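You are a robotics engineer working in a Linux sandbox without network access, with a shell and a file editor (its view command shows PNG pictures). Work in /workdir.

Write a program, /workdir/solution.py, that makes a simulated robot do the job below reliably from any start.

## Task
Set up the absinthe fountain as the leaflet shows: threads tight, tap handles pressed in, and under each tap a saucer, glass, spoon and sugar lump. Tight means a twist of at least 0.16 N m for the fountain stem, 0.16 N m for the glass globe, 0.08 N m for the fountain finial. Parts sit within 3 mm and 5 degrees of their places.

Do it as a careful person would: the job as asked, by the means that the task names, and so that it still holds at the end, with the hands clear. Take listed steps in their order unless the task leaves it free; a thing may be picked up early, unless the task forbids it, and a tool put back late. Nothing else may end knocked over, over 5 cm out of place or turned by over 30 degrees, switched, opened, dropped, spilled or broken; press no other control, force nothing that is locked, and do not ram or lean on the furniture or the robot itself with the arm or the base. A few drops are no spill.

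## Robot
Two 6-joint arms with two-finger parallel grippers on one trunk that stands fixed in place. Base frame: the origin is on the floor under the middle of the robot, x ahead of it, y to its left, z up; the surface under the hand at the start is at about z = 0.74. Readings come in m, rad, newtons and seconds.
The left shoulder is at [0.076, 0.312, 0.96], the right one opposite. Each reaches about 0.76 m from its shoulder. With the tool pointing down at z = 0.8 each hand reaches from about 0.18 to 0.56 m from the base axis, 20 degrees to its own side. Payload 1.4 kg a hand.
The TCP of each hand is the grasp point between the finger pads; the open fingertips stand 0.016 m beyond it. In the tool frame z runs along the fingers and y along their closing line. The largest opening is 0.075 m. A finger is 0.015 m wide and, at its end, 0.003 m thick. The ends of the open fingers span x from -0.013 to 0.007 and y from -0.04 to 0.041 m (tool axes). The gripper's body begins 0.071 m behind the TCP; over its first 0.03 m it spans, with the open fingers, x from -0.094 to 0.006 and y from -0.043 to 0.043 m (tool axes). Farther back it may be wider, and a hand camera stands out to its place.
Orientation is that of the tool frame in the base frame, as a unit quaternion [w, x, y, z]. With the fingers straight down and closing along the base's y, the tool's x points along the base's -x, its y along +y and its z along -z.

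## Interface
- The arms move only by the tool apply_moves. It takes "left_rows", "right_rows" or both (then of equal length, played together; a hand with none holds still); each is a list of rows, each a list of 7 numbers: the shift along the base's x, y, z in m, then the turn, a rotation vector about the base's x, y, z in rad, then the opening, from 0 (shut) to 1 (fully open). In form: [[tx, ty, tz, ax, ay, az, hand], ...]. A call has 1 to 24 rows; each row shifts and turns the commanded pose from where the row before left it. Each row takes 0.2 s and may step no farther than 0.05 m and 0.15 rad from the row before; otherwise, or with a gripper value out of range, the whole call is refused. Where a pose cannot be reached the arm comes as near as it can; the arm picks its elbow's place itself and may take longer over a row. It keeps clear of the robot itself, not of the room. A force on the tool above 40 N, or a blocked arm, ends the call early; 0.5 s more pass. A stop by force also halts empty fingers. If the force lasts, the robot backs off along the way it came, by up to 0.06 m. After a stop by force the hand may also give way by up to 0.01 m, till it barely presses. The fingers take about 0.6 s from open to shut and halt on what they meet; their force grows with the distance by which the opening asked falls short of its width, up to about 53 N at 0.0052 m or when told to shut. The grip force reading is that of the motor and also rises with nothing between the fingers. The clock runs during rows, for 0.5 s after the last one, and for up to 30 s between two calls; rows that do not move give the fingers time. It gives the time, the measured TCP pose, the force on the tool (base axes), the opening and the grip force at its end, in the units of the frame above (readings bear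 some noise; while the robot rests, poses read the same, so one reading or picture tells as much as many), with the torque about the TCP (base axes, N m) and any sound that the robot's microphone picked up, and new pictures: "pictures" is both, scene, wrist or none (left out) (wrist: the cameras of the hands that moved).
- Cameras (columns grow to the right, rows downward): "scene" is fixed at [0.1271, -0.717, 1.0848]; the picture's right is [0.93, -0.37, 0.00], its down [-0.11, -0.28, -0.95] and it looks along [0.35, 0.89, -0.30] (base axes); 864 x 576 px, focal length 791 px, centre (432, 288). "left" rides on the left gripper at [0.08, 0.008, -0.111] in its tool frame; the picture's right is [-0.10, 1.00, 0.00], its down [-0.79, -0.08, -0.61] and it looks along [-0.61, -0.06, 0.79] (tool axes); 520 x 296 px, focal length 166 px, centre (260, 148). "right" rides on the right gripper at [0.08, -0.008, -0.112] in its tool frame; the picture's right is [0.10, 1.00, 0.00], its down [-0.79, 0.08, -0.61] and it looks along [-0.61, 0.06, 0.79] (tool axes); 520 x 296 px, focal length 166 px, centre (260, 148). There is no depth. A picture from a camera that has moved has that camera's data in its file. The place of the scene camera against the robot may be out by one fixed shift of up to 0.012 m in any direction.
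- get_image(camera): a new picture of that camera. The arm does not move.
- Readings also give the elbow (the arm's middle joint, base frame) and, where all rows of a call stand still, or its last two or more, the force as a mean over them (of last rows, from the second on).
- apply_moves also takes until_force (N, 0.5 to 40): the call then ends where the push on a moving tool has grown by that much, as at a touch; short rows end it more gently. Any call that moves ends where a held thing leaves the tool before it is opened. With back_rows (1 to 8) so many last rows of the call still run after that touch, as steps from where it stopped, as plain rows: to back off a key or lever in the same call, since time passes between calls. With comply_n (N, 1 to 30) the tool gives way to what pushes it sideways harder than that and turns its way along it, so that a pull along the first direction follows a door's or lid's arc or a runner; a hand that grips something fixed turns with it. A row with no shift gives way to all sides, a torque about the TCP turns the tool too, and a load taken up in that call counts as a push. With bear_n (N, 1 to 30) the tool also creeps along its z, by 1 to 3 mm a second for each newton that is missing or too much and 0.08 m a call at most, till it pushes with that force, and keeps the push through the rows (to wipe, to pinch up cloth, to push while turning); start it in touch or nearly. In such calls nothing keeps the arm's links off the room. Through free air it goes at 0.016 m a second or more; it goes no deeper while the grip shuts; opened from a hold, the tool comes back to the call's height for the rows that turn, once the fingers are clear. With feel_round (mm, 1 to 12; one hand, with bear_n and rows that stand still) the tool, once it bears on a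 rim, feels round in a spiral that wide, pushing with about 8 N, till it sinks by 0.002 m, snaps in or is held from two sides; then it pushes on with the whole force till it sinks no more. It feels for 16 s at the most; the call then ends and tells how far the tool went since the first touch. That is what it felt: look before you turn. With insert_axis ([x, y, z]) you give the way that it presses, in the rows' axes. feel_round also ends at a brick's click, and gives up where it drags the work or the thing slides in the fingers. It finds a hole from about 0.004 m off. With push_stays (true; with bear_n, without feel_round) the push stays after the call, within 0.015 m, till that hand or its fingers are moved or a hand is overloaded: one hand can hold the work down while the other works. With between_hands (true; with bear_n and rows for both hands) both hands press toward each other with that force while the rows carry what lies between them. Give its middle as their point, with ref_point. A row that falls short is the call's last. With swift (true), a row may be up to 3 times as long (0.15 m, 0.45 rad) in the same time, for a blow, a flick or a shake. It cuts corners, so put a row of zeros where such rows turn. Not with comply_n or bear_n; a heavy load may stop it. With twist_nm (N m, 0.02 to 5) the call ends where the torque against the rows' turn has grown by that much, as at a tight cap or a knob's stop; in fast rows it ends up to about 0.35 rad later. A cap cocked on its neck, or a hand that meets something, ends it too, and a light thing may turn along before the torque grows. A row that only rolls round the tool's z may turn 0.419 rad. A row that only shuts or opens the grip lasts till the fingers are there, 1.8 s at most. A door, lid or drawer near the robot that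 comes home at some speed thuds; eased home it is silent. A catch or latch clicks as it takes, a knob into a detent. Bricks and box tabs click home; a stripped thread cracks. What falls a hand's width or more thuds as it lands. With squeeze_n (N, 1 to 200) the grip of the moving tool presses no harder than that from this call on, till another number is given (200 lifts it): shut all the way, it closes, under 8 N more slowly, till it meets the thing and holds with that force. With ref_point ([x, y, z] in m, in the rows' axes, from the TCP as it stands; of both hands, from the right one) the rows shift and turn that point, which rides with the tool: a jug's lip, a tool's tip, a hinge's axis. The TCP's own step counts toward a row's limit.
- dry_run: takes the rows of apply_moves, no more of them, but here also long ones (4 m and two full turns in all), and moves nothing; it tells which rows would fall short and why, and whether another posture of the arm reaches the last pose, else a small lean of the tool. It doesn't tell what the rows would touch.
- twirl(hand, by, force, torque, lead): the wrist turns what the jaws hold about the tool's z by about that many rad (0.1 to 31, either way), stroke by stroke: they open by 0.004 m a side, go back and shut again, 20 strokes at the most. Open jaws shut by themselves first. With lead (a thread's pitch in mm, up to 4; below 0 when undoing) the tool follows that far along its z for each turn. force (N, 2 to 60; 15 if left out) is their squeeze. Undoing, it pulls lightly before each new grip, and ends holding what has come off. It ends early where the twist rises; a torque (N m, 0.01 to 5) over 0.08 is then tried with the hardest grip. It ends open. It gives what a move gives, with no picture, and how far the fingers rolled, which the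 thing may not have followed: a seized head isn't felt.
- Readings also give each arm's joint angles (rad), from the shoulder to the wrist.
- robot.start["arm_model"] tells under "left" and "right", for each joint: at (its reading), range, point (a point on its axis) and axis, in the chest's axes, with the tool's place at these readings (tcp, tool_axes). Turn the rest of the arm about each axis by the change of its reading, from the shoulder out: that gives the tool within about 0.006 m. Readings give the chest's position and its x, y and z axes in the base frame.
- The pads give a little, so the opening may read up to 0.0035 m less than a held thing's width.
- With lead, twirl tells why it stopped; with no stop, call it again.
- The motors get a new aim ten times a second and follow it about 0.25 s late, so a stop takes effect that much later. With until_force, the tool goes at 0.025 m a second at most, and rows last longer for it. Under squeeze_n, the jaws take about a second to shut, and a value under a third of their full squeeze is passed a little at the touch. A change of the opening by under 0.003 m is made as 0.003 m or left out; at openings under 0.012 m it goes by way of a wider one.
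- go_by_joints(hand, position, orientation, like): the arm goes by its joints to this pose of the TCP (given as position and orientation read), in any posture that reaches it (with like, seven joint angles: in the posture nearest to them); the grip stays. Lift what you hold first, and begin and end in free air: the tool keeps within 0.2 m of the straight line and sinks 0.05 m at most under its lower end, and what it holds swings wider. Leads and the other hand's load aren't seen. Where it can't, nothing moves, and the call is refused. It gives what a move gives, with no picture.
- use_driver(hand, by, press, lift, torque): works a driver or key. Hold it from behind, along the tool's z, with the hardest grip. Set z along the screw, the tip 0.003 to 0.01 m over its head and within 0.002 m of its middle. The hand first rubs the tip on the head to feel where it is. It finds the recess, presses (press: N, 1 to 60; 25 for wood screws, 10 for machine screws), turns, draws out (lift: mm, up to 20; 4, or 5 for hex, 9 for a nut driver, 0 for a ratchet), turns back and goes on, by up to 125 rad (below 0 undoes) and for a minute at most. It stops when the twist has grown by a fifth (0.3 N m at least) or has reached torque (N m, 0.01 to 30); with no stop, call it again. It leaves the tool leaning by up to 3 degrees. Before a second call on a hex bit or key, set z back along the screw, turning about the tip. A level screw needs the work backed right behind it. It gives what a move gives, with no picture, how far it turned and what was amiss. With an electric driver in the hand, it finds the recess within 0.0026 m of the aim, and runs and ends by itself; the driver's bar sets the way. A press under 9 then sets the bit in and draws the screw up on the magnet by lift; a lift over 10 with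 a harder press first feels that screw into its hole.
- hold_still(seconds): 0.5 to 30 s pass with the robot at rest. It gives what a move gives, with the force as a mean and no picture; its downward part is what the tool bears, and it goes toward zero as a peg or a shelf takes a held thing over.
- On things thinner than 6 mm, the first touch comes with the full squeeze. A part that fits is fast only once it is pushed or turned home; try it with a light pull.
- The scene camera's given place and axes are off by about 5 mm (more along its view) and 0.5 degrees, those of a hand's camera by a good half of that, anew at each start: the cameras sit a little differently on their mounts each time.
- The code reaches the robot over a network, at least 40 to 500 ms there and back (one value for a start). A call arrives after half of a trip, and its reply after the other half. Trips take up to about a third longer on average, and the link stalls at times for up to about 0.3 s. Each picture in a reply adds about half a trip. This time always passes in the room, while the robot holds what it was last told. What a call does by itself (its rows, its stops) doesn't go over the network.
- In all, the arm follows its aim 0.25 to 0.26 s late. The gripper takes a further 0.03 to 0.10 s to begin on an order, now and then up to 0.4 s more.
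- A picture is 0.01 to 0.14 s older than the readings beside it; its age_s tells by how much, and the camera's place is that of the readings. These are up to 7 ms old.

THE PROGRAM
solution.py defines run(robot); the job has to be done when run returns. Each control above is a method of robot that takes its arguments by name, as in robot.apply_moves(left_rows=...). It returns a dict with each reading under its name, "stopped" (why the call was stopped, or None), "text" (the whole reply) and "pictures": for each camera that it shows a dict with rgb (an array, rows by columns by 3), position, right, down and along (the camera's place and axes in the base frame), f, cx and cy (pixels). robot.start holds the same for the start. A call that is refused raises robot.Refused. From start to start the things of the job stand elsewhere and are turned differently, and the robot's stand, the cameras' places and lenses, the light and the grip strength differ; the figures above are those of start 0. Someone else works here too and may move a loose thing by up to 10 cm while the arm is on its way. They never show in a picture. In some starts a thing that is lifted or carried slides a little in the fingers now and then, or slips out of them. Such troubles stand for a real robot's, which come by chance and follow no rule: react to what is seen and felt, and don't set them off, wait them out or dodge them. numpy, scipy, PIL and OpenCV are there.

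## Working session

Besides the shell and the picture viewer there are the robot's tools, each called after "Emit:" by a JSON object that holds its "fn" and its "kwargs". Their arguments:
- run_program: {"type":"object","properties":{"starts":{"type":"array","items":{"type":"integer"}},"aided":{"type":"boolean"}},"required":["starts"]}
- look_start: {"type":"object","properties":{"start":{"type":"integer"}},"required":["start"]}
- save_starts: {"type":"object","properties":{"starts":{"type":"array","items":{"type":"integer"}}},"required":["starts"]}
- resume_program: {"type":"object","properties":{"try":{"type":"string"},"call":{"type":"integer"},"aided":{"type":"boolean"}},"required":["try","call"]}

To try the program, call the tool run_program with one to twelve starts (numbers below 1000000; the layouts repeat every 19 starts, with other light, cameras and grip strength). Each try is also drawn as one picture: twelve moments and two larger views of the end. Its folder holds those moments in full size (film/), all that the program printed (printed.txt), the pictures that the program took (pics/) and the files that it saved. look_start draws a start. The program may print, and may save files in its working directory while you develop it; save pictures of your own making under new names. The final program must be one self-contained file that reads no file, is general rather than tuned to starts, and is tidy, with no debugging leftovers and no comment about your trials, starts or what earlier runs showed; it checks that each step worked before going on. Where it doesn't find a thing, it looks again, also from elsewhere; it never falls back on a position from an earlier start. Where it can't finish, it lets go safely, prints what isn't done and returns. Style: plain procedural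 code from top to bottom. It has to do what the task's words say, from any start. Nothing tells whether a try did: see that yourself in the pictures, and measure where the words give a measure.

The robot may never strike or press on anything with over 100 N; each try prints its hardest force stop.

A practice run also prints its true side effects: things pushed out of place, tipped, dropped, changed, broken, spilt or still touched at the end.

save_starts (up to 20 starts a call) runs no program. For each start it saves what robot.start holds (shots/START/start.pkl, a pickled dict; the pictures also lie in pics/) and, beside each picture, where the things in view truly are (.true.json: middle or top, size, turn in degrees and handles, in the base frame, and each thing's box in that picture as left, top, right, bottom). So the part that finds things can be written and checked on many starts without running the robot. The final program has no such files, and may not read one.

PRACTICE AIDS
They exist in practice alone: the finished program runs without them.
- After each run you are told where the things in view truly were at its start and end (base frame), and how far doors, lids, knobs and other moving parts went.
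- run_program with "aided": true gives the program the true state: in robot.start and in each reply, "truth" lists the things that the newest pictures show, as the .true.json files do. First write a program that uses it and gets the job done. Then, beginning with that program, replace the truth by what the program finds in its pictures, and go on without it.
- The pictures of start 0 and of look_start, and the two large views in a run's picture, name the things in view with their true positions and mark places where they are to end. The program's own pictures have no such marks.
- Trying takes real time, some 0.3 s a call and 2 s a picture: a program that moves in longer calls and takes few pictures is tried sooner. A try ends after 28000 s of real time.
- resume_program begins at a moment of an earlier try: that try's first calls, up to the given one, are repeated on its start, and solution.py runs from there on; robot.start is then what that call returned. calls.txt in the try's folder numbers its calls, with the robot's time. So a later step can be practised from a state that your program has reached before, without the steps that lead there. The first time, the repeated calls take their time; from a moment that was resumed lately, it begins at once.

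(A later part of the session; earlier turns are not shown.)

```bash
cd /workdir; cat src/handle.py
```

```text
SQUEEZE = {"stem": 60, "bar": 40, "washer": 6, "globe": 35, "glass": 40, "sugar": 6}
TWIST_GRIP = {"stem": 1.4, "globe": 0.47, "finial": 1.0}


def joints_for(hand, T):
    q, reach = solve(hand, T)
    if np.min(reach) < -0.03:
        raise Trouble(f"a pose is out of the {hand} arm's reach")
    return q


def set_fingers(hand, opening, **options):
    send(hand, [aimed(hand)] * 3, opening, **options)


def withdraw(hand, opening, shifts):
    """Opens the fingers and draws them straight away."""
    T = tool(hand)
    set_fingers(hand, opening)
    follow(hand, solve(hand, shifted(T, shifts))[0], 0.3)


def get_clear(hand):
    """Draws an empty hand out of a tight place."""
    if not S.held[hand] and clearance(hand, joints(hand), partner=False)[0] < 0.006:
        find_aim(hand)
        opening = min(gap(hand) + 0.008, MAX_GAP)
        way = way_out(hand, tool(hand), opening)
        withdraw(hand, opening, way.shifts if way else np.outer((0.02, 0.04), unit(0.3 * up() - tool(hand)[:3, 2])))


def give_up_grip(thing, hand, grip, way, why):
    """Backs away from a thing, which is then to be looked for anew and taken another way."""
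    S.failures.append(thing.pose @ grip.frame)
    withdraw(hand, grip.opening, way.empty)
    lose(family(thing)[-1], why)


def reach_round(thing, hand, grip, way, from_afar=True):
    """Brings the open fingers round a thing, looking at it anew on the way there."""
    park(other(hand))
    thing.pose, S.gap[hand], views = way.place, grip.opening, []
    back = -(way.place @ grip.frame)[:3, 2]
    shifts = way.empty[-1] + np.array([0.05 * (back + up()), 0.07 * up(), 0.07 * back, 0.03 * (back + up())])
    q, reach = solve(hand, shifted(way.place @ grip.frame, shifts))
    for shift in [*shifts[(reach > 0) & (clearance(hand, q) > 0.02) & from_afar][:1], way.empty[-1]]:
        travel(hand, joints_for(hand, shifted(thing.pose @ grip.frame, shift)))
        views.append(look(hand))
        check_neighbours(thing, views[-1:])
        check_place(thing, views)
        if norm(carry(thing.pose, grip.contact) - carry(way.place, grip.contact)) > 0.008 or difference(thing.shape, way.place, thing.pose)[1] > 0.12:
            raise Trouble(f"the {thing.name} lies otherwise than was thought")
    settle(hand, joints_for(hand, shifted(thing.pose @ grip.frame, way.empty[-1])), tolerance=0.0015)
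    stopped = follow(hand, joints_for(hand, shifted(thing.pose @ grip.frame, np.r_[way.empty[::-1], [np.zeros(3)]])), 0.3)
    goal = joints_for(hand, thing.pose @ grip.frame)
    if stopped or not settle(hand, goal, tolerance=0.0015) and norm((tool(hand) - fk(hand, goal))[:3, 3]) > 0.004:
        give_up_grip(thing, hand, grip, way, "could not be reached")
    check_place(thing, views + [snap(hand)], 0.002)
    settle(hand, joints_for(hand, thing.pose @ grip.frame))


def has_hold(hand, width):
    return max(0.9 * width - 0.005, 0.4 * width) < gap(hand) < 1.1 * width + 0.004


def pick(thing, move):
    hand, grip = move.hand, move.grip
    reach_round(thing, hand, grip, move.start)
    set_fingers(hand, 0, squeeze_n=SQUEEZE.get(thing.kind, 30))
    log("  shut, expected %.1f" % (grip.width * 1000), felt(hand))  # dev
    if not has_hold(hand, grip.width):
        give_up_grip(thing, hand, grip, move.start, "was not between the fingers")
    T, grip.width, thing.home = tool(hand), gap(hand), thing.pose if thing.home is None else thing.home
    thing.in_hand = inv(T) @ thing.pose
    thing.in_hand[1, 3] -= carry(thing.in_hand, grip.contact)[1]
    thing.hand, thing.grip, thing.planned, thing.parent, thing.done, S.held[hand] = hand, grip, move.end, None, False, thing
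    follow(hand, solve(hand, shifted(T, move.start.loaded))[0], 0.3)
    check_hold(thing, [look(hand)])


def over(thing, place, heights):
    """Joint angles that hold a thing at heights over a place."""
    return joints_for(thing.hand, shifted(place, np.multiply.outer(heights, up())) @ inv(thing.in_hand))


def height_over(thing, place):
    return (world_pose(thing)[:3, 3] - place[:3, 3]) @ up()


def lower(thing, place, height, tolerance=0.0008):
    """Brings a held thing's foot straight up or down, and then precisely, to a height over a place; tells whether it met nothing."""
    follow(thing.hand, over(thing, place, np.linspace(height_over(thing, place), height, 5)[1:]), 0.25)
    return settle(thing.hand, over(thing, place, height), thing.in_hand[:3, 3], tolerance)


def lift_off(thing, place, height, why):
    follow(thing.hand, over(thing, place, np.linspace(height_over(thing, place), height, 8)[1:]), 0.25)
    raise Trouble(f"the {thing.name} {why}")


def creep(thing, place, bottom):
    """Lowers a held thing in short, corrected steps till it is down at a height over a place or rests on something.

    It gives how far aside its foot was at the last free step.
    """
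    top = height_over(thing, place)
    heights = np.linspace(top, bottom - 0.003, max(int((top - bottom) / 0.0017), 0) + 4)
    goals, foot = over(thing, place, heights), world_pose(thing)[:3, 3] - place[:3, 3]
    for last, goal, height in zip(goals, goals[1:], heights[1:]):
        free = height_over(thing, place)
        nudge(thing.hand, goal, thing.in_hand[:3, 3], goal - last)
        if height_over(thing, place) < free - 0.001:
            foot = world_pose(thing)[:3, 3] - place[:3, 3]
        if not bottom < height_over(thing, place) < height + 0.0035:
            break
    return horizontal(foot)


def touch_down(thing, place):
    """Feels at what height a held thing meets its place, and centres it there; gives the place at that height.

    The arm gives way at a slant as it hands over a weight, so a heavy thing is set down anew till it lands in the middle.
    """
    creep(thing, place, -0.003)
    log("  crept", (world_pose(thing)[:3, 3] - place[:3, 3]) * 1000, felt(thing.hand))  # dev
    place = shifted(place, min(height_over(thing, place), 0.003) * up())
    q, weight = over(thing, place, 0.0), 9.81 * thing.shape.mass * (thing.shape.mass > 0.1)
    J = jacobian(thing.hand, q, place[:3, 3])[3:]
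    slant = J / STIFFNESS @ J[2]
    lead = 0.0012 * horizontal(slant) / slant[2] * (weight > 0)
    for _ in range(4):
        lower(thing, shifted(place, lead), 0.0012, 0.0006)
        log("  centred", (world_pose(thing)[:3, 3] - place[:3, 3]) * 1000, felt(thing.hand))  # dev
        if weight:
            follow(thing.hand, q, 0.25, weight, carry(place, thing.shape.weight_at))
        miss = horizontal(world_pose(thing)[:3, 3] - place[:3, 3])
        log("  landed", miss * 1000)  # dev
        if norm(miss) < 0.001:
            break
        lead -= 0.6 * miss * (weight > 0)
    return place


def feel_in(thing, place, mouth):
    """Dabs a held thing on the likeliest spots round its place till it sinks past the mouth; gives the place as it was felt, or None."""
    spots = 0.0013 * rng.normal(size=(400, 2)) @ S.table[:3, :2].T
    odds, spot = np.ones(len(spots)), np.zeros(3)
    for _ in range(7):
        aside = spot + creep(thing, shifted(place, spot), mouth - 0.003)
        log("  dab", spot * 1000, aside * 1000, "h %.1f mouth %.1f" % (height_over(thing, place) * 1000, mouth * 1000), felt(thing.hand))  # dev
        if height_over(thing, place) < mouth - 0.0025:
            return shifted(place, (spot + aside * (thing.grip.contact[2] < 0.06)) / 2)
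        odds *= 0.15 + 0.85 * ramp(norm(spots - aside, axis=1), 0.0007, 0.0016)
        spot = spots[((norm(spots - spots[:, None], axis=2) < 0.001) @ odds).argmax()]
        lower(thing, shifted(place, spot), height_over(thing, place) + 0.003)
    return None


def insert(thing, place, mouth):
    """Takes a held thing from just over the mouth down to its place; gives that place as it was felt."""
    felt_place = feel_in(thing, place, mouth)
    for height in [*np.arange(mouth - 0.018, 0.004, -0.025), 0]:
        if felt_place is not None and height_over(thing, place) > height + 0.002:
            follow(thing.hand, over(thing, felt_place, np.linspace(height_over(thing, place), height, 4)[1:]), 0.25)
            log("  at %.1f" % (height * 1000), (world_pose(thing)[:3, 3] - place[:3, 3]) * 1000, felt(thing.hand))  # dev
            if height_over(thing, place) > height + 0.0035 + 0.1 * height:
                felt_place = feel_in(thing, felt_place, height_over(thing, place))
    if felt_place is None:
        lift_off(thing, place, mouth + 0.012, "did not go in")
    return felt_place


def release(thing, place, way):
    """Leaves a held thing at its place; the weight of a heavy one is handed over before the fingers open."""
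    hand, q = thing.hand, over(thing, place, 0.0)
    let_go(thing)
    if thing.shape.mass > 0.1:
        follow(hand, q, 0.25)
        log("  handed", (carry(tool(hand), thing.in_hand[:3, 3]) - place[:3, 3]) * 1000, felt(hand))  # dev
    thing.pose = place
    withdraw(hand, thing.grip.opening, way.empty)


def has_slid(thing, way, leeway=1.0):
    """Whether a held thing sits otherwise in the fingers than it did when its way was planned."""
    shift, turn = difference(thing.shape, way.in_hand, thing.in_hand)
    return shift > 0.008 * leeway or turn > 0.12 * leeway


def approach(thing, where):
    """How a held thing gets from here to a site, with a clear path to the top of its way down; or None."""
    park(other(thing.hand))
    way = landing(thing, where)
    if not way and norm(thing.planned.origin - where.origin) < 0.002 and not has_slid(thing, thing.planned, 0.5):
        way = thing.planned
    if way:
        way.path = plan_route(thing.hand, over(thing, way.place, way.loaded[-1] @ up()), 0.027)
    return way if way and way.path is not None else None


def check_carried(thing, way, views):
    check_hold(thing, views)
    if has_slid(thing, way):
        sunk = way.loaded[-1] @ up() - height_over(thing, way.place)
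        follow(thing.hand, solve(thing.hand, shifted(tool(thing.hand), np.clip(sunk, 0, 0.03) * up()))[0], 0.3)
        raise Trouble(f"the {thing.name} moved in the fingers")


def put_down(thing, way):
    hand = thing.hand
    go(hand, way.path, 0.8)
    views = [look(hand)]
    check_carried(thing, way, views)
    check_neighbours(thing, views)
    lower(thing, way.place, 0.0005, 0.0012)
    release(thing, way.place, way)
    thing.pose = shifted(thing.pose, ((way.origin - way.place[:3, 3]) @ up()) * up())
    check_place(thing, [look(hand)], 0.004)


def let_down(hand):
    """Lowers what a hand holds till it rests on something, and lets go of it there."""
    for _ in range(60):
        T = tool(hand)
        if not S.held[hand] or held_back(hand, np.zeros(3))[2] < -0.008:
            break
        send(hand, [motor_aim(hand, solve(hand, shifted(T, -depth * up()))[0]) for depth in (0.004, 0.008, 0.012)])
    if S.held[hand]:
        let_go(S.held[hand])
    get_clear(hand)


def post_helper(thing, way, point, parent):
    """Brings the other hand's camera to where it sees a point across the view of the working hand; tells whether it could."""
    hand, helper = thing.hand, other(thing.hand)
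    T = way.place @ inv(thing.in_hand)
    facing = solve(hand, shifted(T, np.array([np.zeros(3), way.empty[-1]])))[0]
    own = carry(tool(hand), S.mount[hand][:3, 3]) - point
    add_thing("seated", thing.shape, way.place)
    goal = viewpoint(helper, point, 0.35, [own, -own], [parent.name, "seated"], facing=facing)
    del S.things["seated"]
    if goal is not None:
        travel(helper, goal)
        send(helper, [aimed(helper)])
    return goal is not None


def align(thing, parent, views):
    """Fits a held thing and what it is to go on together, starting from several heights."""
    pairs = [(holding(thing), resting(parent)) for _ in range(3)]
    for (carried, base), lift in zip(pairs, (0, 0.003, -0.003)):
        carried.place = carried.start @ pose(p=lift * EZ)
        fit([carried, base], views, (0.005, 0.003, 0.002, 0.001, 0.0005, 0.0003), 0.0015)
    carried, base = max(pairs, key=lambda pair: pair[0].support + pair[1].support)
    note("align", thing, carried, views); note("align", parent, base, views)  # dev
    if not borne_out(parent, base):
        lose(family(parent)[-1], "is not where it was")
    thing.in_hand = carried.place
    shift_thing(parent, base.place)


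def inspect(thing, views):
    """Fits a thing that has been left on its seat, from more sides if in doubt; gives how far it is off sideways and upward (m), and turned (rad)."""
    parent, seen = thing.parent, True
    for again in (False, True):
        if again:
            views = views[-3:] + glance(middle(thing), 3, skip=[t.name for t in S.things.values() if t in family(thing) or thing in family(t)])
        placed, base = guess(thing.shape, thing.pose, doubt(thing.pose, 0.003, 0.003, 0.04, 0.08, up()), [thing.name]), resting(parent, 0.001 if parent.parent else 0.003)
        fit([placed, base], views, (0.008, 0.006, 0.004, 0.002, 0.001, 0.0005, 0.0003)[2 * seen:], 0.0012)
        note("inspect", thing, placed, views); note("inspect", parent, base, views)  # dev
        seen, place = int(placed.counts.max(initial=0) >= 15 and borne_out(thing, placed)), parent.pose @ inv(base.place) @ placed.place
        off, turned = place[:3, 3] - (parent.pose @ thing.seat)[:3, 3], difference(thing.shape, parent.pose @ thing.seat, place)[1]
        log("  off", off * 1000, "%.1f deg" % (turned * 57.3))  # dev
        if seen and norm(off) < 0.0018 and turned < 0.04 and (thing.kind != "glass" or len(views) > 2):
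            break
    if not seen:
        if borne_out(parent, base) or not parent.parent:
            thing.parent, thing.done = None, False
        lose(family(thing)[-1], "is not where it was put")
    shift_thing(thing, place)
    return horizontal(off), off @ up(), turned


def press(thing, place):
    """Pushes a held thing home, harder each time, and tells whether it snapped in; the push is taken off again within the same move."""
    hand, q = thing.hand, over(thing, place, 0.0)
    for force in FITTINGS[thing.kind].push * np.array([0.7, 0.85, 1]):
        force = most_push(hand, q, force, place[:3, 3], MAX_BRIEF_LAG)
        stopped = send(hand, [motor_aim(hand, q, share * force, place[:3, 3]) for share in np.interp(np.arange(1, 25), [0, 10, 15, 24], [0, 1, 1, 0.05])])
        log("  press %.1f" % force, (world_pose(thing)[:3, 3] - place[:3, 3]) * 1000, felt(hand))  # dev
        thing.snapped |= "snap" in S.now["text"] or "click" in S.now["text"]
        if thing.snapped or stopped or height_over(thing, place) > 0.007:
            break
    return thing.snapped


def start_thread(thing, place, mouth):
    """Turns a held part onto its thread under a light push, and makes sure that a pull no longer lifts it; gives where it then stands."""
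    hand, foot = thing.hand, place[:3, 3]
    places = place @ pose(axis_turn(2, -np.linspace(0, FITTINGS[thing.kind].start, 9)))
    q = joints_for(hand, places @ inv(thing.in_hand))
    follow(hand, q, 0.3, 5 + 9.81 * thing.shape.mass, foot)
    low = height_over(thing, place)
    log("  turned", (world_pose(thing)[:3, 3] - place[:3, 3]) * 1000, felt(hand))  # dev
    follow(hand, q[-1], 0.25, -3.5, foot)
    log("  pulled", (world_pose(thing)[:3, 3] - place[:3, 3]) * 1000, felt(hand))  # dev
    if height_over(thing, place) > low + 0.003:
        lift_off(thing, places[-1], mouth + 0.012, "did not catch its thread")
    return places


def twist_on(thing, hand):
    """The twist with which a thing resists a clockwise turn; a high one is the mean of three readings."""
    twists = []
    while len(twists) < (3 if sum(twists) > 0.07 else 1):
        if twists:
            send(hand, [aimed(hand)])
        twists.append((S.now[hand + "_moment"] + np.cross(tool(hand)[:3, 3] - thing.pose[:3, 3], S.now[hand + "_force"])) @ up())
    return np.mean(twists)


def tighten(thing):
    """Screws a started part down, stroke by stroke, till it has twice stood firm against well over the twist that it needs.

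    The fingers squeeze so lightly that they slip before the work is moved.
    """
    how, stroke = FITTINGS[thing.kind], turning_grip(thing, FITTINGS[thing.kind].bear)
    hand, grip, twists, firm = stroke.hand, stroke.grip, [], 0
    log("===== tighten", thing.name, hand, "c%.1f" % stroke.cost, grip.contact * 1000, len(stroke.angles), "pitch %.0f" % np.degrees(np.arcsin(-grip.frame[2, 2])))  # dev
    reach_round(thing, hand, grip, stroke)
    seat = thing.parent.pose @ thing.seat
    for _ in range(int(50 / stroke.angles[-1])):
        slips = (np.array(twists) > 0.12).sum()
        set_fingers(hand, 0, squeeze_n=min(TWIST_GRIP[thing.kind] / grip.width * 1.06 ** min(slips, 8), 60))
        if not has_hold(hand, grip.width):
            break
        sink = np.clip(0.0002 * stroke.angles, 0, max(height_over(thing, seat), 0))
        q = joints_for(hand, thing.pose @ pose(axis_turn(2, -stroke.angles), -np.outer(sink, EZ)) @ grip.frame)
        for first in range(1, len(q), 2):
            last = min(first + 1, len(q) - 1)
            follow(hand, q[first:last + 1], 0.8, how.bear, thing.pose[:3, 3])
            twists.append(twist_on(thing, hand))
            firm += twists[-1] > 1.25 * how.thread + np.clip(np.median(twists), 0, 0.05)
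            if firm == 2:
                break
        log("  stroke", " ".join("%.2f" % t for t in twists[-(last + 1) // 2:]), (tool(hand)[:3, 3] - fk(hand, q[last])[:3, 3]) * 1000, felt(hand))  # dev
        follow(hand, q[last], 0.25)
        thing.pose = shifted(thing.pose, -sink[last] * up())
        if thing.kind == "finial":
            shift_thing(thing.parent, shifted(thing.parent.pose, horizontal((tool(hand) - fk(hand, q[last]))[:3, 3])))
        set_fingers(hand, grip.opening)
        follow(hand, joints_for(hand, thing.pose @ pose(axis_turn(2, -stroke.angles[last::-1])) @ grip.frame), 0.9)
        if firm == 2:
            break
        settle(hand, joints_for(hand, thing.pose @ grip.frame), tolerance=0.0015, tries=2)
    withdraw(hand, grip.opening, stroke.empty)
    if firm < 2:
        raise Trouble(f"the {thing.name} did not come tight")
    return [hand]


def mount(thing, parent, way):
    """Carries a held thing over its seat, lines it up by sight, and leaves it there; gives the hands that can see it."""
    how, hand = FITTINGS[thing.kind], thing.hand
    relative, mouth = inv(parent.pose) @ way.place, way.loaded[-1] @ up() - 0.012
    go(hand, way.path, 0.8)
    hands = [hand] + [other(hand)] * post_helper(thing, way, way.place[:3, 3] + (mouth + 0.004) * up(), parent)
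    for height in (mouth + 0.004, mouth + 0.0029):
        views = [snap(each) for each in hands]
        if height > mouth + 0.003 or abs(gap(hand) - thing.grip.width) > 0.0006:
            check_carried(thing, way, views)
        align(thing, parent, views)
        place = parent.pose @ relative
        settle(hand, over(thing, place, height_over(thing, place)), thing.in_hand[:3, 3], 0.002)
        if not lower(thing, place, height, 0.0006) and height_over(thing, place) > height + 0.003:
            lift_off(thing, place, mouth + 0.02, "met something over its seat")
    if how.feels:
        place = insert(thing, place, mouth)
    else:
        place = touch_down(thing, place)
    if how.push:
        place = shifted(place, -how.stop * up())
        if not press(thing, place):
            lift_off(thing, place, mouth + 0.016, "did not snap in")
    if how.start:
        park(other(hand))
        places = start_thread(thing, place, mouth)
        place, way.empty = places[-1], way.empty @ (places[-1] @ inv(place))[:3, :3].T
    release(thing, place, way)
    return hands
```

```bash
cd /workdir; cat src/job.py src/look.py
```

```text
STEPS = [("stem", "plinth", at(z=20)), ("bar", "stem", at(z=210)), ("washer", "bar", at(z=18.4)), ("globe", "bar", at(z=21.4)),
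         ("handle 1", "bar", at(86, 0, 8.7)), ("handle 2", "bar", at(-86, 0, 8.7)), ("guard", "globe", at(z=20.5)),
         ("finial", "lid", at(z=28)), ("lid", "globe", at(z=132.4)),
         ("saucer 1", "plinth", at(118, 0, 15)), ("saucer 2", "plinth", at(-118, 0, 15)),
         ("glass 1", "saucer 1", at(z=4.5)), ("glass 2", "saucer 2", at(z=4.5)),
         ("spoon 1", "glass 1", at(z=126, turn=(0, 0, 90))), ("spoon 2", "glass 2", at(z=126, turn=(0, 0, 90))),
         ("sugar 1", "spoon 1", at(z=2)), ("sugar 2", "spoon 2", at(z=2))]
STOCK = ["plinth", "leaflet", "saucer 1", "saucer 2", "holder", "bar", "bar stand", "rack", "washer", "washer stand", "lid", "stem", "dish",
         "finial", "handle 1", "handle 2", "spoon 1", "spoon 2", "globe", "glass 1", "glass 2", "guard", "sugar 1", "sugar 2"]


def take_stock(views):
    """Finds the table and everything on it; what the pictures do not show counts as lost."""
    S.table, S.things = pose(p=TABLE_Z * EZ), {}
    find_table(views)
    for name in STOCK:
        kind, low, high = name.rstrip(" 12"), -TABLE_HALF - 0.02, TABLE_HALF + 0.02
        if kind == "sugar" and not S.things["dish"].lost:
            low, high = carry(inv(S.table), middle(S.things["dish"]))[:2] + np.array([[-0.03], [0.03]])
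        result = search(kind, views, low, high)
        thing = add_thing(name, SHAPES[kind], result.place if result else S.table)
        thing.lost = thing.absent = not result or result.score < 0.15
        thing.misses = 4 * thing.lost
        log("  stock", name, "%.2f" % (result.score if result else 0), carry(inv(S.table), middle(thing)) * 1000)  # dev
        if kind in ("plinth", "dish"):
            level_table(views)
    S.fields.clear()
    add_thing("room", SURROUNDINGS, S.table)
    plinth = S.things["plinth"]
    plinth.pose = min(like_places(plinth.shape, plinth.pose), key=lambda place: place[1, 0])


def aside(thing, goal=None, away=None):
    """Free spots for a thing, the likeliest first: on its way to a goal, or away from a point that is to be cleared."""
    spots = free_spots(thing)
    cost = 4 * norm(spots[:, :3, 3] - middle(thing), axis=1) + 2 * (spots[:, 2, 2] < 0.9) + rng.exponential(0.3, len(spots))
    cost += 10 * (norm(spots[:, :2, 3] - S.things["plinth"].pose[:2, 3], axis=1) < 0.25)
    if goal:
        cost += np.minimum(promise(thing, spots, {hand: hold_costs(hand, thing, goal) for hand in HANDS}), 8)
    if away is not None:
        cost += 10 * (norm(spots[:, :2, 3] - away[:2], axis=1) < 0.22)
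    if thing.hand:
        T = spots[:, None] @ like_places(thing.shape, np.eye(4)) @ inv(thing.in_hand)
        low = over_table(thing.hand, T.reshape(-1, 4, 4), np.full(T[..., 0, 0].size, thing.grip.opening)).reshape(T.shape[:2]) < 0
        cost += 20 * ((solve(thing.hand, T)[1] < 0.05) | low).all(1)
    else:
        here = site(thing.shape, thing.pose, count=36)
        cost += np.minimum(promise(thing, spots, {hand: hold_costs(hand, thing, here) for hand in HANDS}), 30)
    homes = [thing.home] * (thing.kind in ("spoon", "washer", "bar") and thing.home is not None and norm(thing.home[:3, 3] - thing.pose[:3, 3]) > 0.1)
    return [spot_site(thing, spot) for spot in [*homes, *spots[np.argsort(cost)[:25]]]]


def set_aside(thing, goal=None):
    """Puts a held thing down wherever its grip allows."""
    way = next(filter(None, (approach(thing, spot) for spot in aside(thing, goal))), None)
    if way is None:
        raise Trouble(f"there is no spot to put the {thing.name} down")
    log("===== aside", thing.name, way.place[:3, 3] * 1000)  # dev
    put_down(thing, way)


def blocker_of(thing):
    """The loose part without which the hands get at a thing best, or None."""
    here, gains = site(thing.shape, thing.pose, count=36), {}
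    near = [t for t in S.things.values() if t.kind in HOLDS and t is not thing and not t.parent and norm(middle(t) - middle(thing)) < 0.22]
    for each in near:
        each.absent = True
        gains[each.name] = sum(np.exp(-hold_costs(hand, thing, here)[0] / 3).sum() for hand in HANDS) * (1 + middle(each)[2] - middle(thing)[2])
        each.absent = False
    return max(near, key=lambda each: gains[each.name], default=None)


def fetch(thing, goal):
    """Picks a thing up, or first what lies on it or in the way; gives the spot that this is to be carried to, if not to the goal."""
    burden = max((t for t in S.things.values() if thing in family(t)[1:]), key=lambda t: len(family(t)), default=None)
    move = None if burden else plan_move(thing, goal)
    if move is None:
        blocker = burden or blocker_of(thing)
        moves = (plan_move(blocker, spot, 0) for spot in aside(blocker, away=middle(thing))[:3]) if blocker else ()
        thing, move = blocker, next(filter(None, moves), None)
    if move is None:
        raise Trouble("no grip is within reach")
    log("=====", thing.name, told(move), "final" if move.site is goal else "stop")  # dev
    pick(thing, move)
    return None if move.site is goal else move.site


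def check_seat(thing, views, leeway):
    """Makes sure by sight that a thing sits at its place."""
    parent, how = thing.parent, FITTINGS[thing.kind]
    aside_by, above, turned = inspect(thing, views)
    faults = [max(norm(aside_by), 0.9 * norm(aside_by + parent.off) * (not how.feels)) / 0.0022, abs(above) / 0.003, turned / how.turn]
    if not how.thread and max(faults) > leeway:
        thing.parent, thing.done = None, False
        raise Trouble(f"the {thing.name} sits off its place")
    shift_thing(thing, shifted(parent.pose @ thing.seat, aside_by))
    thing.off, thing.done = parent.off + aside_by, True


def advance(thing, parent, seat, plan):
    """Takes the next step that brings a thing onto its seat."""
    held, how, hands = S.held["left"] or S.held["right"], FITTINGS[thing.kind], []
    for hand in HANDS if plan.upset else ():
        get_clear(hand)
    plan.upset = False
    for each in list(S.things.values()):
        needed = each is thing or each in family(parent)
        if each.lost or each.absent and needed:
            relocate(each)
        if each.absent and needed:
            raise Impasse(f"the {each.name} cannot be found")
    if thing.parent is None:
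        goal = seat_site(thing, parent, seat if how.feels else inv(parent.pose) @ shifted(parent.pose @ seat, -parent.off / 2))
        if held is None:
            plan.stop = fetch(thing, goal)
            return
        way = approach(held, plan.stop or goal) if plan.stop or held is thing else None
        if way is None:
            set_aside(held, goal if held is thing else None)
        elif plan.stop:
            put_down(held, way)
        if thing.hand is None:
            return
        hands = mount(thing, parent, way)
        thing.parent, thing.seat, plan.tight = parent, seat, False
        if not how.thread:
            rest = min(like_places(thing.shape, parent.pose @ seat), key=lambda place: norm(place - thing.pose))
            thing.pose = shifted(rest, horizontal(thing.pose[:3, 3] - rest[:3, 3]))
    if how.thread and not plan.tight:
        checkpoint(thing.name + "_started")  # dev
        hands, plan.tight = tighten(thing), True
    if thing.kind == "finial":
        thing.done, parent.kind, parent.shape = True, "crowned lid", SHAPES["crowned lid"]
        del S.things[thing.name]
    else:
        check_seat(thing, [look(hand) for hand in hands], 1 + 0.08 * plan.troubles)


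def install(name, parent_name, seat):
    thing, parent, plan = S.things[name], S.things[parent_name], Bag(stop=None, tight=False, upset=False, troubles=0)
    for _ in range(40):
        try:
            advance(thing, parent, seat, plan)
        except MISHAPS as trouble:
            log("TROUBLE", trouble if isinstance(trouble, Trouble) else traceback.format_exc())  # dev
            plan.upset, plan.troubles = True, plan.troubles + 1
            if plan.troubles > 10:
                raise
        if thing.done:
            checkpoint(name.replace(" ", ""))  # dev
            return
    raise Trouble(f"the {name} could not be brought to its place")


def undone():
    return [step for step in STEPS if step[0] in S.things and not S.things[step[0]].done]


def review():
    """Looks the place settings over once more; a part that has been shifted counts as not done."""
    for number in "12":
        setting = [S.things[f"{kind} {number}"] for kind in ("saucer", "glass", "spoon", "sugar")]
        views = glance(middle(setting[1]) + 0.03 * up(), 4, skip=[t.name for t in setting])
        for thing in setting:
            try:
                check_seat(thing, views, 1.6)
            except Trouble as trouble:
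                log("REVIEW", trouble)  # dev
                thing.done = False
                break


def leave():
    """Puts down what the hands still hold, and takes them clear of the work."""
    for hand in HANDS:
        try:
            if S.held[hand]:
                set_aside(S.held[hand])
        except MISHAPS:
            let_down(hand)
    for hand in HANDS:
        try:
            get_clear(hand)
            park(hand)
        except MISHAPS as trouble:
            print(f"The {hand} hand is not at rest: {trouble}.")


def run(robot):
    begin(robot)
    try:
        take_stock(survey())
        for _ in range(3):
            while undone():
                install(*undone()[0])
            review()
            if not undone():
                break
    except (Impasse, *MISHAPS) as trouble:
        print(f"Stopped: {trouble}.")
    leave()
    missing = [step[0] for step in (undone() if "plinth" in S.things else STEPS)]
    print("Not done: " + ", ".join(missing) + "." if missing else "The fountain is set up.")
LEAST_SUPPORT = {"glass": 0.22, "globe": 0.18, "guard": 0.22, "saucer": 0.22, "spoon": 0.26, "handle": 0.17}


def look(hand):
    send(hand, [aimed(hand)])
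    return snap(hand)


def viewpoint(hand, point, rise, shun=(), skip=(), near=0.12, facing=(), count=6000):
    """Joint angles at which a hand's camera has a clear, near view of a point, or None.

    It looks down by about the angle of rise and across the shunned directions, and keeps off the other arm at the joint angles it faces.
    """
    bearing = np.arctan2(point[1] - 0.3 * SIDE[hand], point[0] - 0.06)
    R = aim(bearing + rng.uniform(-1.5, 1.5, count), rng.uniform(-0.4, 1.9, count), rng.normal(size=count) * 0.6)
    ray = unit(np.c_[rng.uniform(-0.9, 0.9, count), rng.uniform(-0.6, -0.17, count), np.ones(count)]) * near * 4 ** rng.uniform(size=(count, 1))
    T = pose(R, point - (R @ carry(S.mount[hand], ray)[..., None])[..., 0])
    q, reach = solve(hand, T)
    eyes = carry(T, S.mount[hand][:3, 3])
    ways = unit(eyes - point)
    cost = np.log(norm(ray, axis=1)) + np.abs(np.arcsin(ways[:, 2]) - rise) + 0.6 * norm(ray[:, :2] / ray[:, 2:] + (0, 0.33), axis=1) + 0.3 * posture_cost(q, reach)
    cost += sum(1.2 * np.maximum(ways @ unit(way), 0) ** 2 for way in shun)
    others = [arm_balls(other(hand), angles, gap(other(hand))) for angles in [joints(other(hand)), *facing]]
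    skip = (*skip, *[thing.name for thing in S.held.values() if thing])
    order = np.nonzero(reach > 0.02)[0]
    for some in np.array_split(order[np.argsort(cost[order])], len(order) // 160 + 1):
        if len(some):
            line = point + (eyes[some, None] - point) * np.linspace(0.12, 0.9, 20)[:, None]
            sight = np.minimum(room_for(line, 0.0, skip), room_between(line, 0.0, others[0]))
            cost[some] += ramp(sight, 0.018, 0.004)
            some = some[sight > 0.004]
        if len(some):
            balls = arm_balls(hand, q[some], gap(hand))
            some = some[(clearance(hand, q[some]) > 0.025) & (np.min([room_between(balls, RADII, arm) for arm in others], 0) > 0.04)]
        if len(some):
            return q[some[cost[some].argmin()]]
    return None


def resting(thing, shift=0.003):
    """The guess that a thing rests where it was last seen."""
    tilt, turn = (0.004, 0.03) if thing.parent or thing.kind == "plinth" else (0.01 if thing.pose[:3, 2] @ up() > 0.99 else 0.03, 0.1)
    return guess(thing.shape, thing.pose, doubt(thing.pose, shift, 0.0012, tilt, turn, up()), [thing.name])


def holding(thing, start=None):
    """The guess that a thing is still in the hand, though it may have turned about the closing line and slid down between the pads."""
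    start = thing.in_hand if start is None else start
    A, down = np.kron(np.eye(2), start[:3, :3].T), np.r_[0, 0, 0, up() @ tool(thing.hand)[:3, :3] * (1, 0, 1)]
    A[3:, :3] = np.cross(thing.grip.contact, start[:3, :3]).T
    spread = np.diag(np.square([0.015, 0.03, 0.015, 0.0012, 0.0008, 0.0012])) + 0.002 ** 2 * np.outer(down, down)
    return guess(thing.shape, start, A @ spread @ A.T, [thing.name], thing.hand)


def borne_out(thing, result):
    """Whether the newest pictures that show enough of a fitted thing agree with it."""
    shown = result.counts >= 15
    newest = shown & (result.times > result.times[shown].max(initial=0) - 2)
    return not shown.any() or min(result.support, 1.4 * result.each[newest].max()) > LEAST_SUPPORT.get(thing.kind, 0.22)


def difference(form, a, b):
    """How far apart (m) and how turned (rad) two places of a shape are, leaving out what its symmetry hides."""
    off = inv(a) @ b
    spin, span = np.arctan2(off[1, 0] - off[0, 1], off[0, 0] + off[1, 1]), 2 * np.pi / max(form.folds, 1)
    tilt = np.arccos(np.clip(off[2, 2], -1, 1))
    return norm(carry(off, form.centre) - form.centre), np.hypot(tilt, ((spin + span / 2) % span - span / 2) * (form.folds > 0))


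def shift_thing(thing, place):
    """Sets a thing's place, and takes along what is mounted on it."""
    for child in [t for t in S.things.values() if t.parent is thing]:
        shift_thing(child, place @ inv(thing.pose) @ child.pose)
    thing.pose = place


def check_place(thing, views, shift=0.003):
    """Fits a resting thing anew; a finial on its lid is found by the lid."""
    thing = thing.parent if thing.kind == "finial" and thing.parent else thing
    result = fit([resting(thing, shift)], views, (shift + 0.001, shift, 0.002, 0.001, 0.0005, 0.0003))
    note("place", thing, result, views)  # dev
    if borne_out(thing, result):
        shift_thing(thing, result.place)
    elif not (thing.parent and GLASS in thing.shape.paints):
        lose(family(thing)[-1], "is not where it was")


def check_neighbours(thing, views):
    """Makes sure that the larger loose parts round a thing are still where they were."""
    for each in list(S.things.values()):
        loose = each.kind in HOLDS and not (each in family(thing) or each.parent or each.hand or each.absent)
        if loose and each.shape.size > 0.03 and each.misses < 4 and norm(horizontal(middle(each) - middle(thing))) < 0.25:
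            result = fit([resting(each)], views, (0.004, 0.002, 0.001, 0.0005))
            if result.counts.max() >= 30 and result.each[result.counts >= 30].max() < (0.25 if each.kind == "glass" else 0.17):
                note("neighbour", each, result, views)  # dev
                lose(each, "has been moved")


def hold_scan(thing, views):
    """Likely ways for a thing to sit in the fingers after it has turned and slid, each with how far-fetched it is."""
    contact, down = carry(thing.in_hand, thing.grip.contact), -unit(up() @ tool(thing.hand)[:3, :3] * (1, 0, 1))
    turns = np.linspace(-1.3, 1.3, 2 * int(np.clip(thing.shape.size / 0.0025, 12, 24)) + 1)
    side = np.linspace(-1, 1, 41) * min(0.04, thing.shape.size)
    slides = np.stack(np.meshgrid(side, 0, side, indexing="ij"), -1)[:, 0]
    starts = [turn_about(contact, turn * EY) @ thing.in_hand for turn in turns]
    sums = np.array([sum(edge_scores(view, thing.shape, view.tools[thing.hand] @ start, slides @ view.tools[thing.hand][:3, :3].T, 70)
                         for view in views) for start in starts])
    odd = 0.03 * np.abs(turns)[:, None, None] + 0.3 * norm(slides, axis=-1) + 1.5 * norm(slides - np.maximum(slides @ down, 0)[..., None] * down, axis=-1)
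    scores = sums[:, 0] / (sums[:, 1] + 3000) - 0.6 * odd
    peaks = np.argwhere(scores == ndimage.maximum_filter(scores, 5))
    return [(shifted(starts[k], slides[i, j]), odd[k, i, j]) for k, i, j in peaks[np.argsort(-scores[tuple(peaks.T)])[:6]]]


def check_hold(thing, views):
    """Finds how a thing sits in the hand."""
    grip, contact = thing.grip, carry(thing.in_hand, thing.grip.contact)
    result = fit([holding(thing)], views, (0.005, 0.003, 0.002, 0.001, 0.0005, 0.0003), 0.002)
    note("hold", thing, result, views)  # dev
    loosened = abs(gap(thing.hand) - grip.width) > 0.0006
    if loosened or result.support < 0.33:
        tries = [(fit([holding(thing, start)], views, (0.003, 0.002, 0.001, 0.0005, 0.0003), 0.002), odd) for start, odd in hold_scan(thing, views)]
        merit, best = max(((t.support * min(1, t.counts.sum() / 40) - odd, t) for t, odd in tries), key=lambda pair: pair[0])
        if merit > (1.05 if loosened else 1.25) * result.support + 0.01:
            note("hold again", thing, best, views)  # dev
            result = best
    thing.in_hand, grip.contact, grip.width = result.place, carry(inv(result.place), contact), gap(thing.hand)
    grip.opening = min(max(grip.opening, grip.width + 0.007), MAX_GAP)


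def glance(point, count, height=None, skip=()):
    """New pictures of a point from several sides; the hands keep clear of whatever may stand round it up to a height."""
    views, ways = [], []
    hands = sorted(HANDS, key=lambda hand: (bool(S.held[hand]), abs(point[1] - 0.3 * SIDE[hand])))
    for rise in np.resize([0.8, 1.2, 0.6] if height else [0.4, 0.8], count):
        add_thing("unknown", KEEP_OFF, pose(S.table[:3, :3], point + (height or 0) * up())).absent = not height
        goals = ((hand, viewpoint(hand, point, rise, ways, ["unknown", *skip], 0.18 if height else 0.14)) for hand in hands)
        hand, goal = next(((hand, goal) for hand, goal in goals if goal is not None), (None, None))
        del S.things["unknown"]
        path = hand and plan_route(hand, goal, 0.028)
        if path is not None:
            go(hand, path)
            views.append(look(hand))
            ways.append(views[-1].pose[:3, 3] - point)
    return views


def find_bar(bar):
    """Finds how the tap bar is turned on the stem."""
    views = glance(middle(bar), 3, skip=[t.name for t in S.things.values() if family(t)[-1] is family(bar)[-1]])
    places = bar.pose @ pose(axis_turn(2, rad(np.arange(-90, 90, 2))))
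    sums = np.array([sum(edge_scores(view, bar.shape, place, np.zeros((1, 3)), 100)[:, 0] for view in views) + np.zeros(2) for place in places])
    S.fields.clear()
    shift_thing(bar, places[(sums[:, 0] / (sums[:, 1] + 3000)).argmax()])
    check_place(bar, views, 0.002)


def relocate(thing):
    """Looks for a lost thing round its last place, and then farther and farther off."""
    spot, views = carry(inv(S.table), middle(thing))[:2], []
    members = [t.name for t in S.things.values() if family(t)[-1] is thing]
    for hand in HANDS:
        if not S.held[hand]:
            park(hand)
    for reach in (0.12, 0.25, 1.3)[min(thing.misses // 2, 2):]:
        low, high = np.clip([spot - reach, spot + reach], -TABLE_HALF - 0.02, TABLE_HALF + 0.02)
        xs, ys = (np.linspace(a, b, 2 * int(np.ceil((b - a) / 0.26)) + 1)[1::2] for a, b in zip(low, high))
        for y, x in product(ys, xs):
            views += glance(carry(S.table, np.array([x, y, 0.02])), 4 if reach < 0.2 else 2, min(2 * thing.shape.size, 0.15) - 0.02, members)
        for thorough in (False, True)[:1 + (reach < 0.2)]:
            result = search(thing.kind, views, low, high, members, thorough)
            S.fields.clear()
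            result and note("found %.2f" % result.score, thing, result, best_views(views, carry(result.start, thing.shape.centre), 8))  # dev
            if result and result.score > 1.3 * LEAST_SUPPORT.get(thing.kind, 0.22):
                shift_thing(thing, min(like_places(thing.shape, result.place), key=lambda place: norm(place - thing.pose)))
                thing.lost, thing.absent, thing.misses = False, False, thing.misses + 1
                if "bar" in members[1:]:
                    find_bar(S.things["bar"])
                return
    thing.lost, thing.absent = False, True
```

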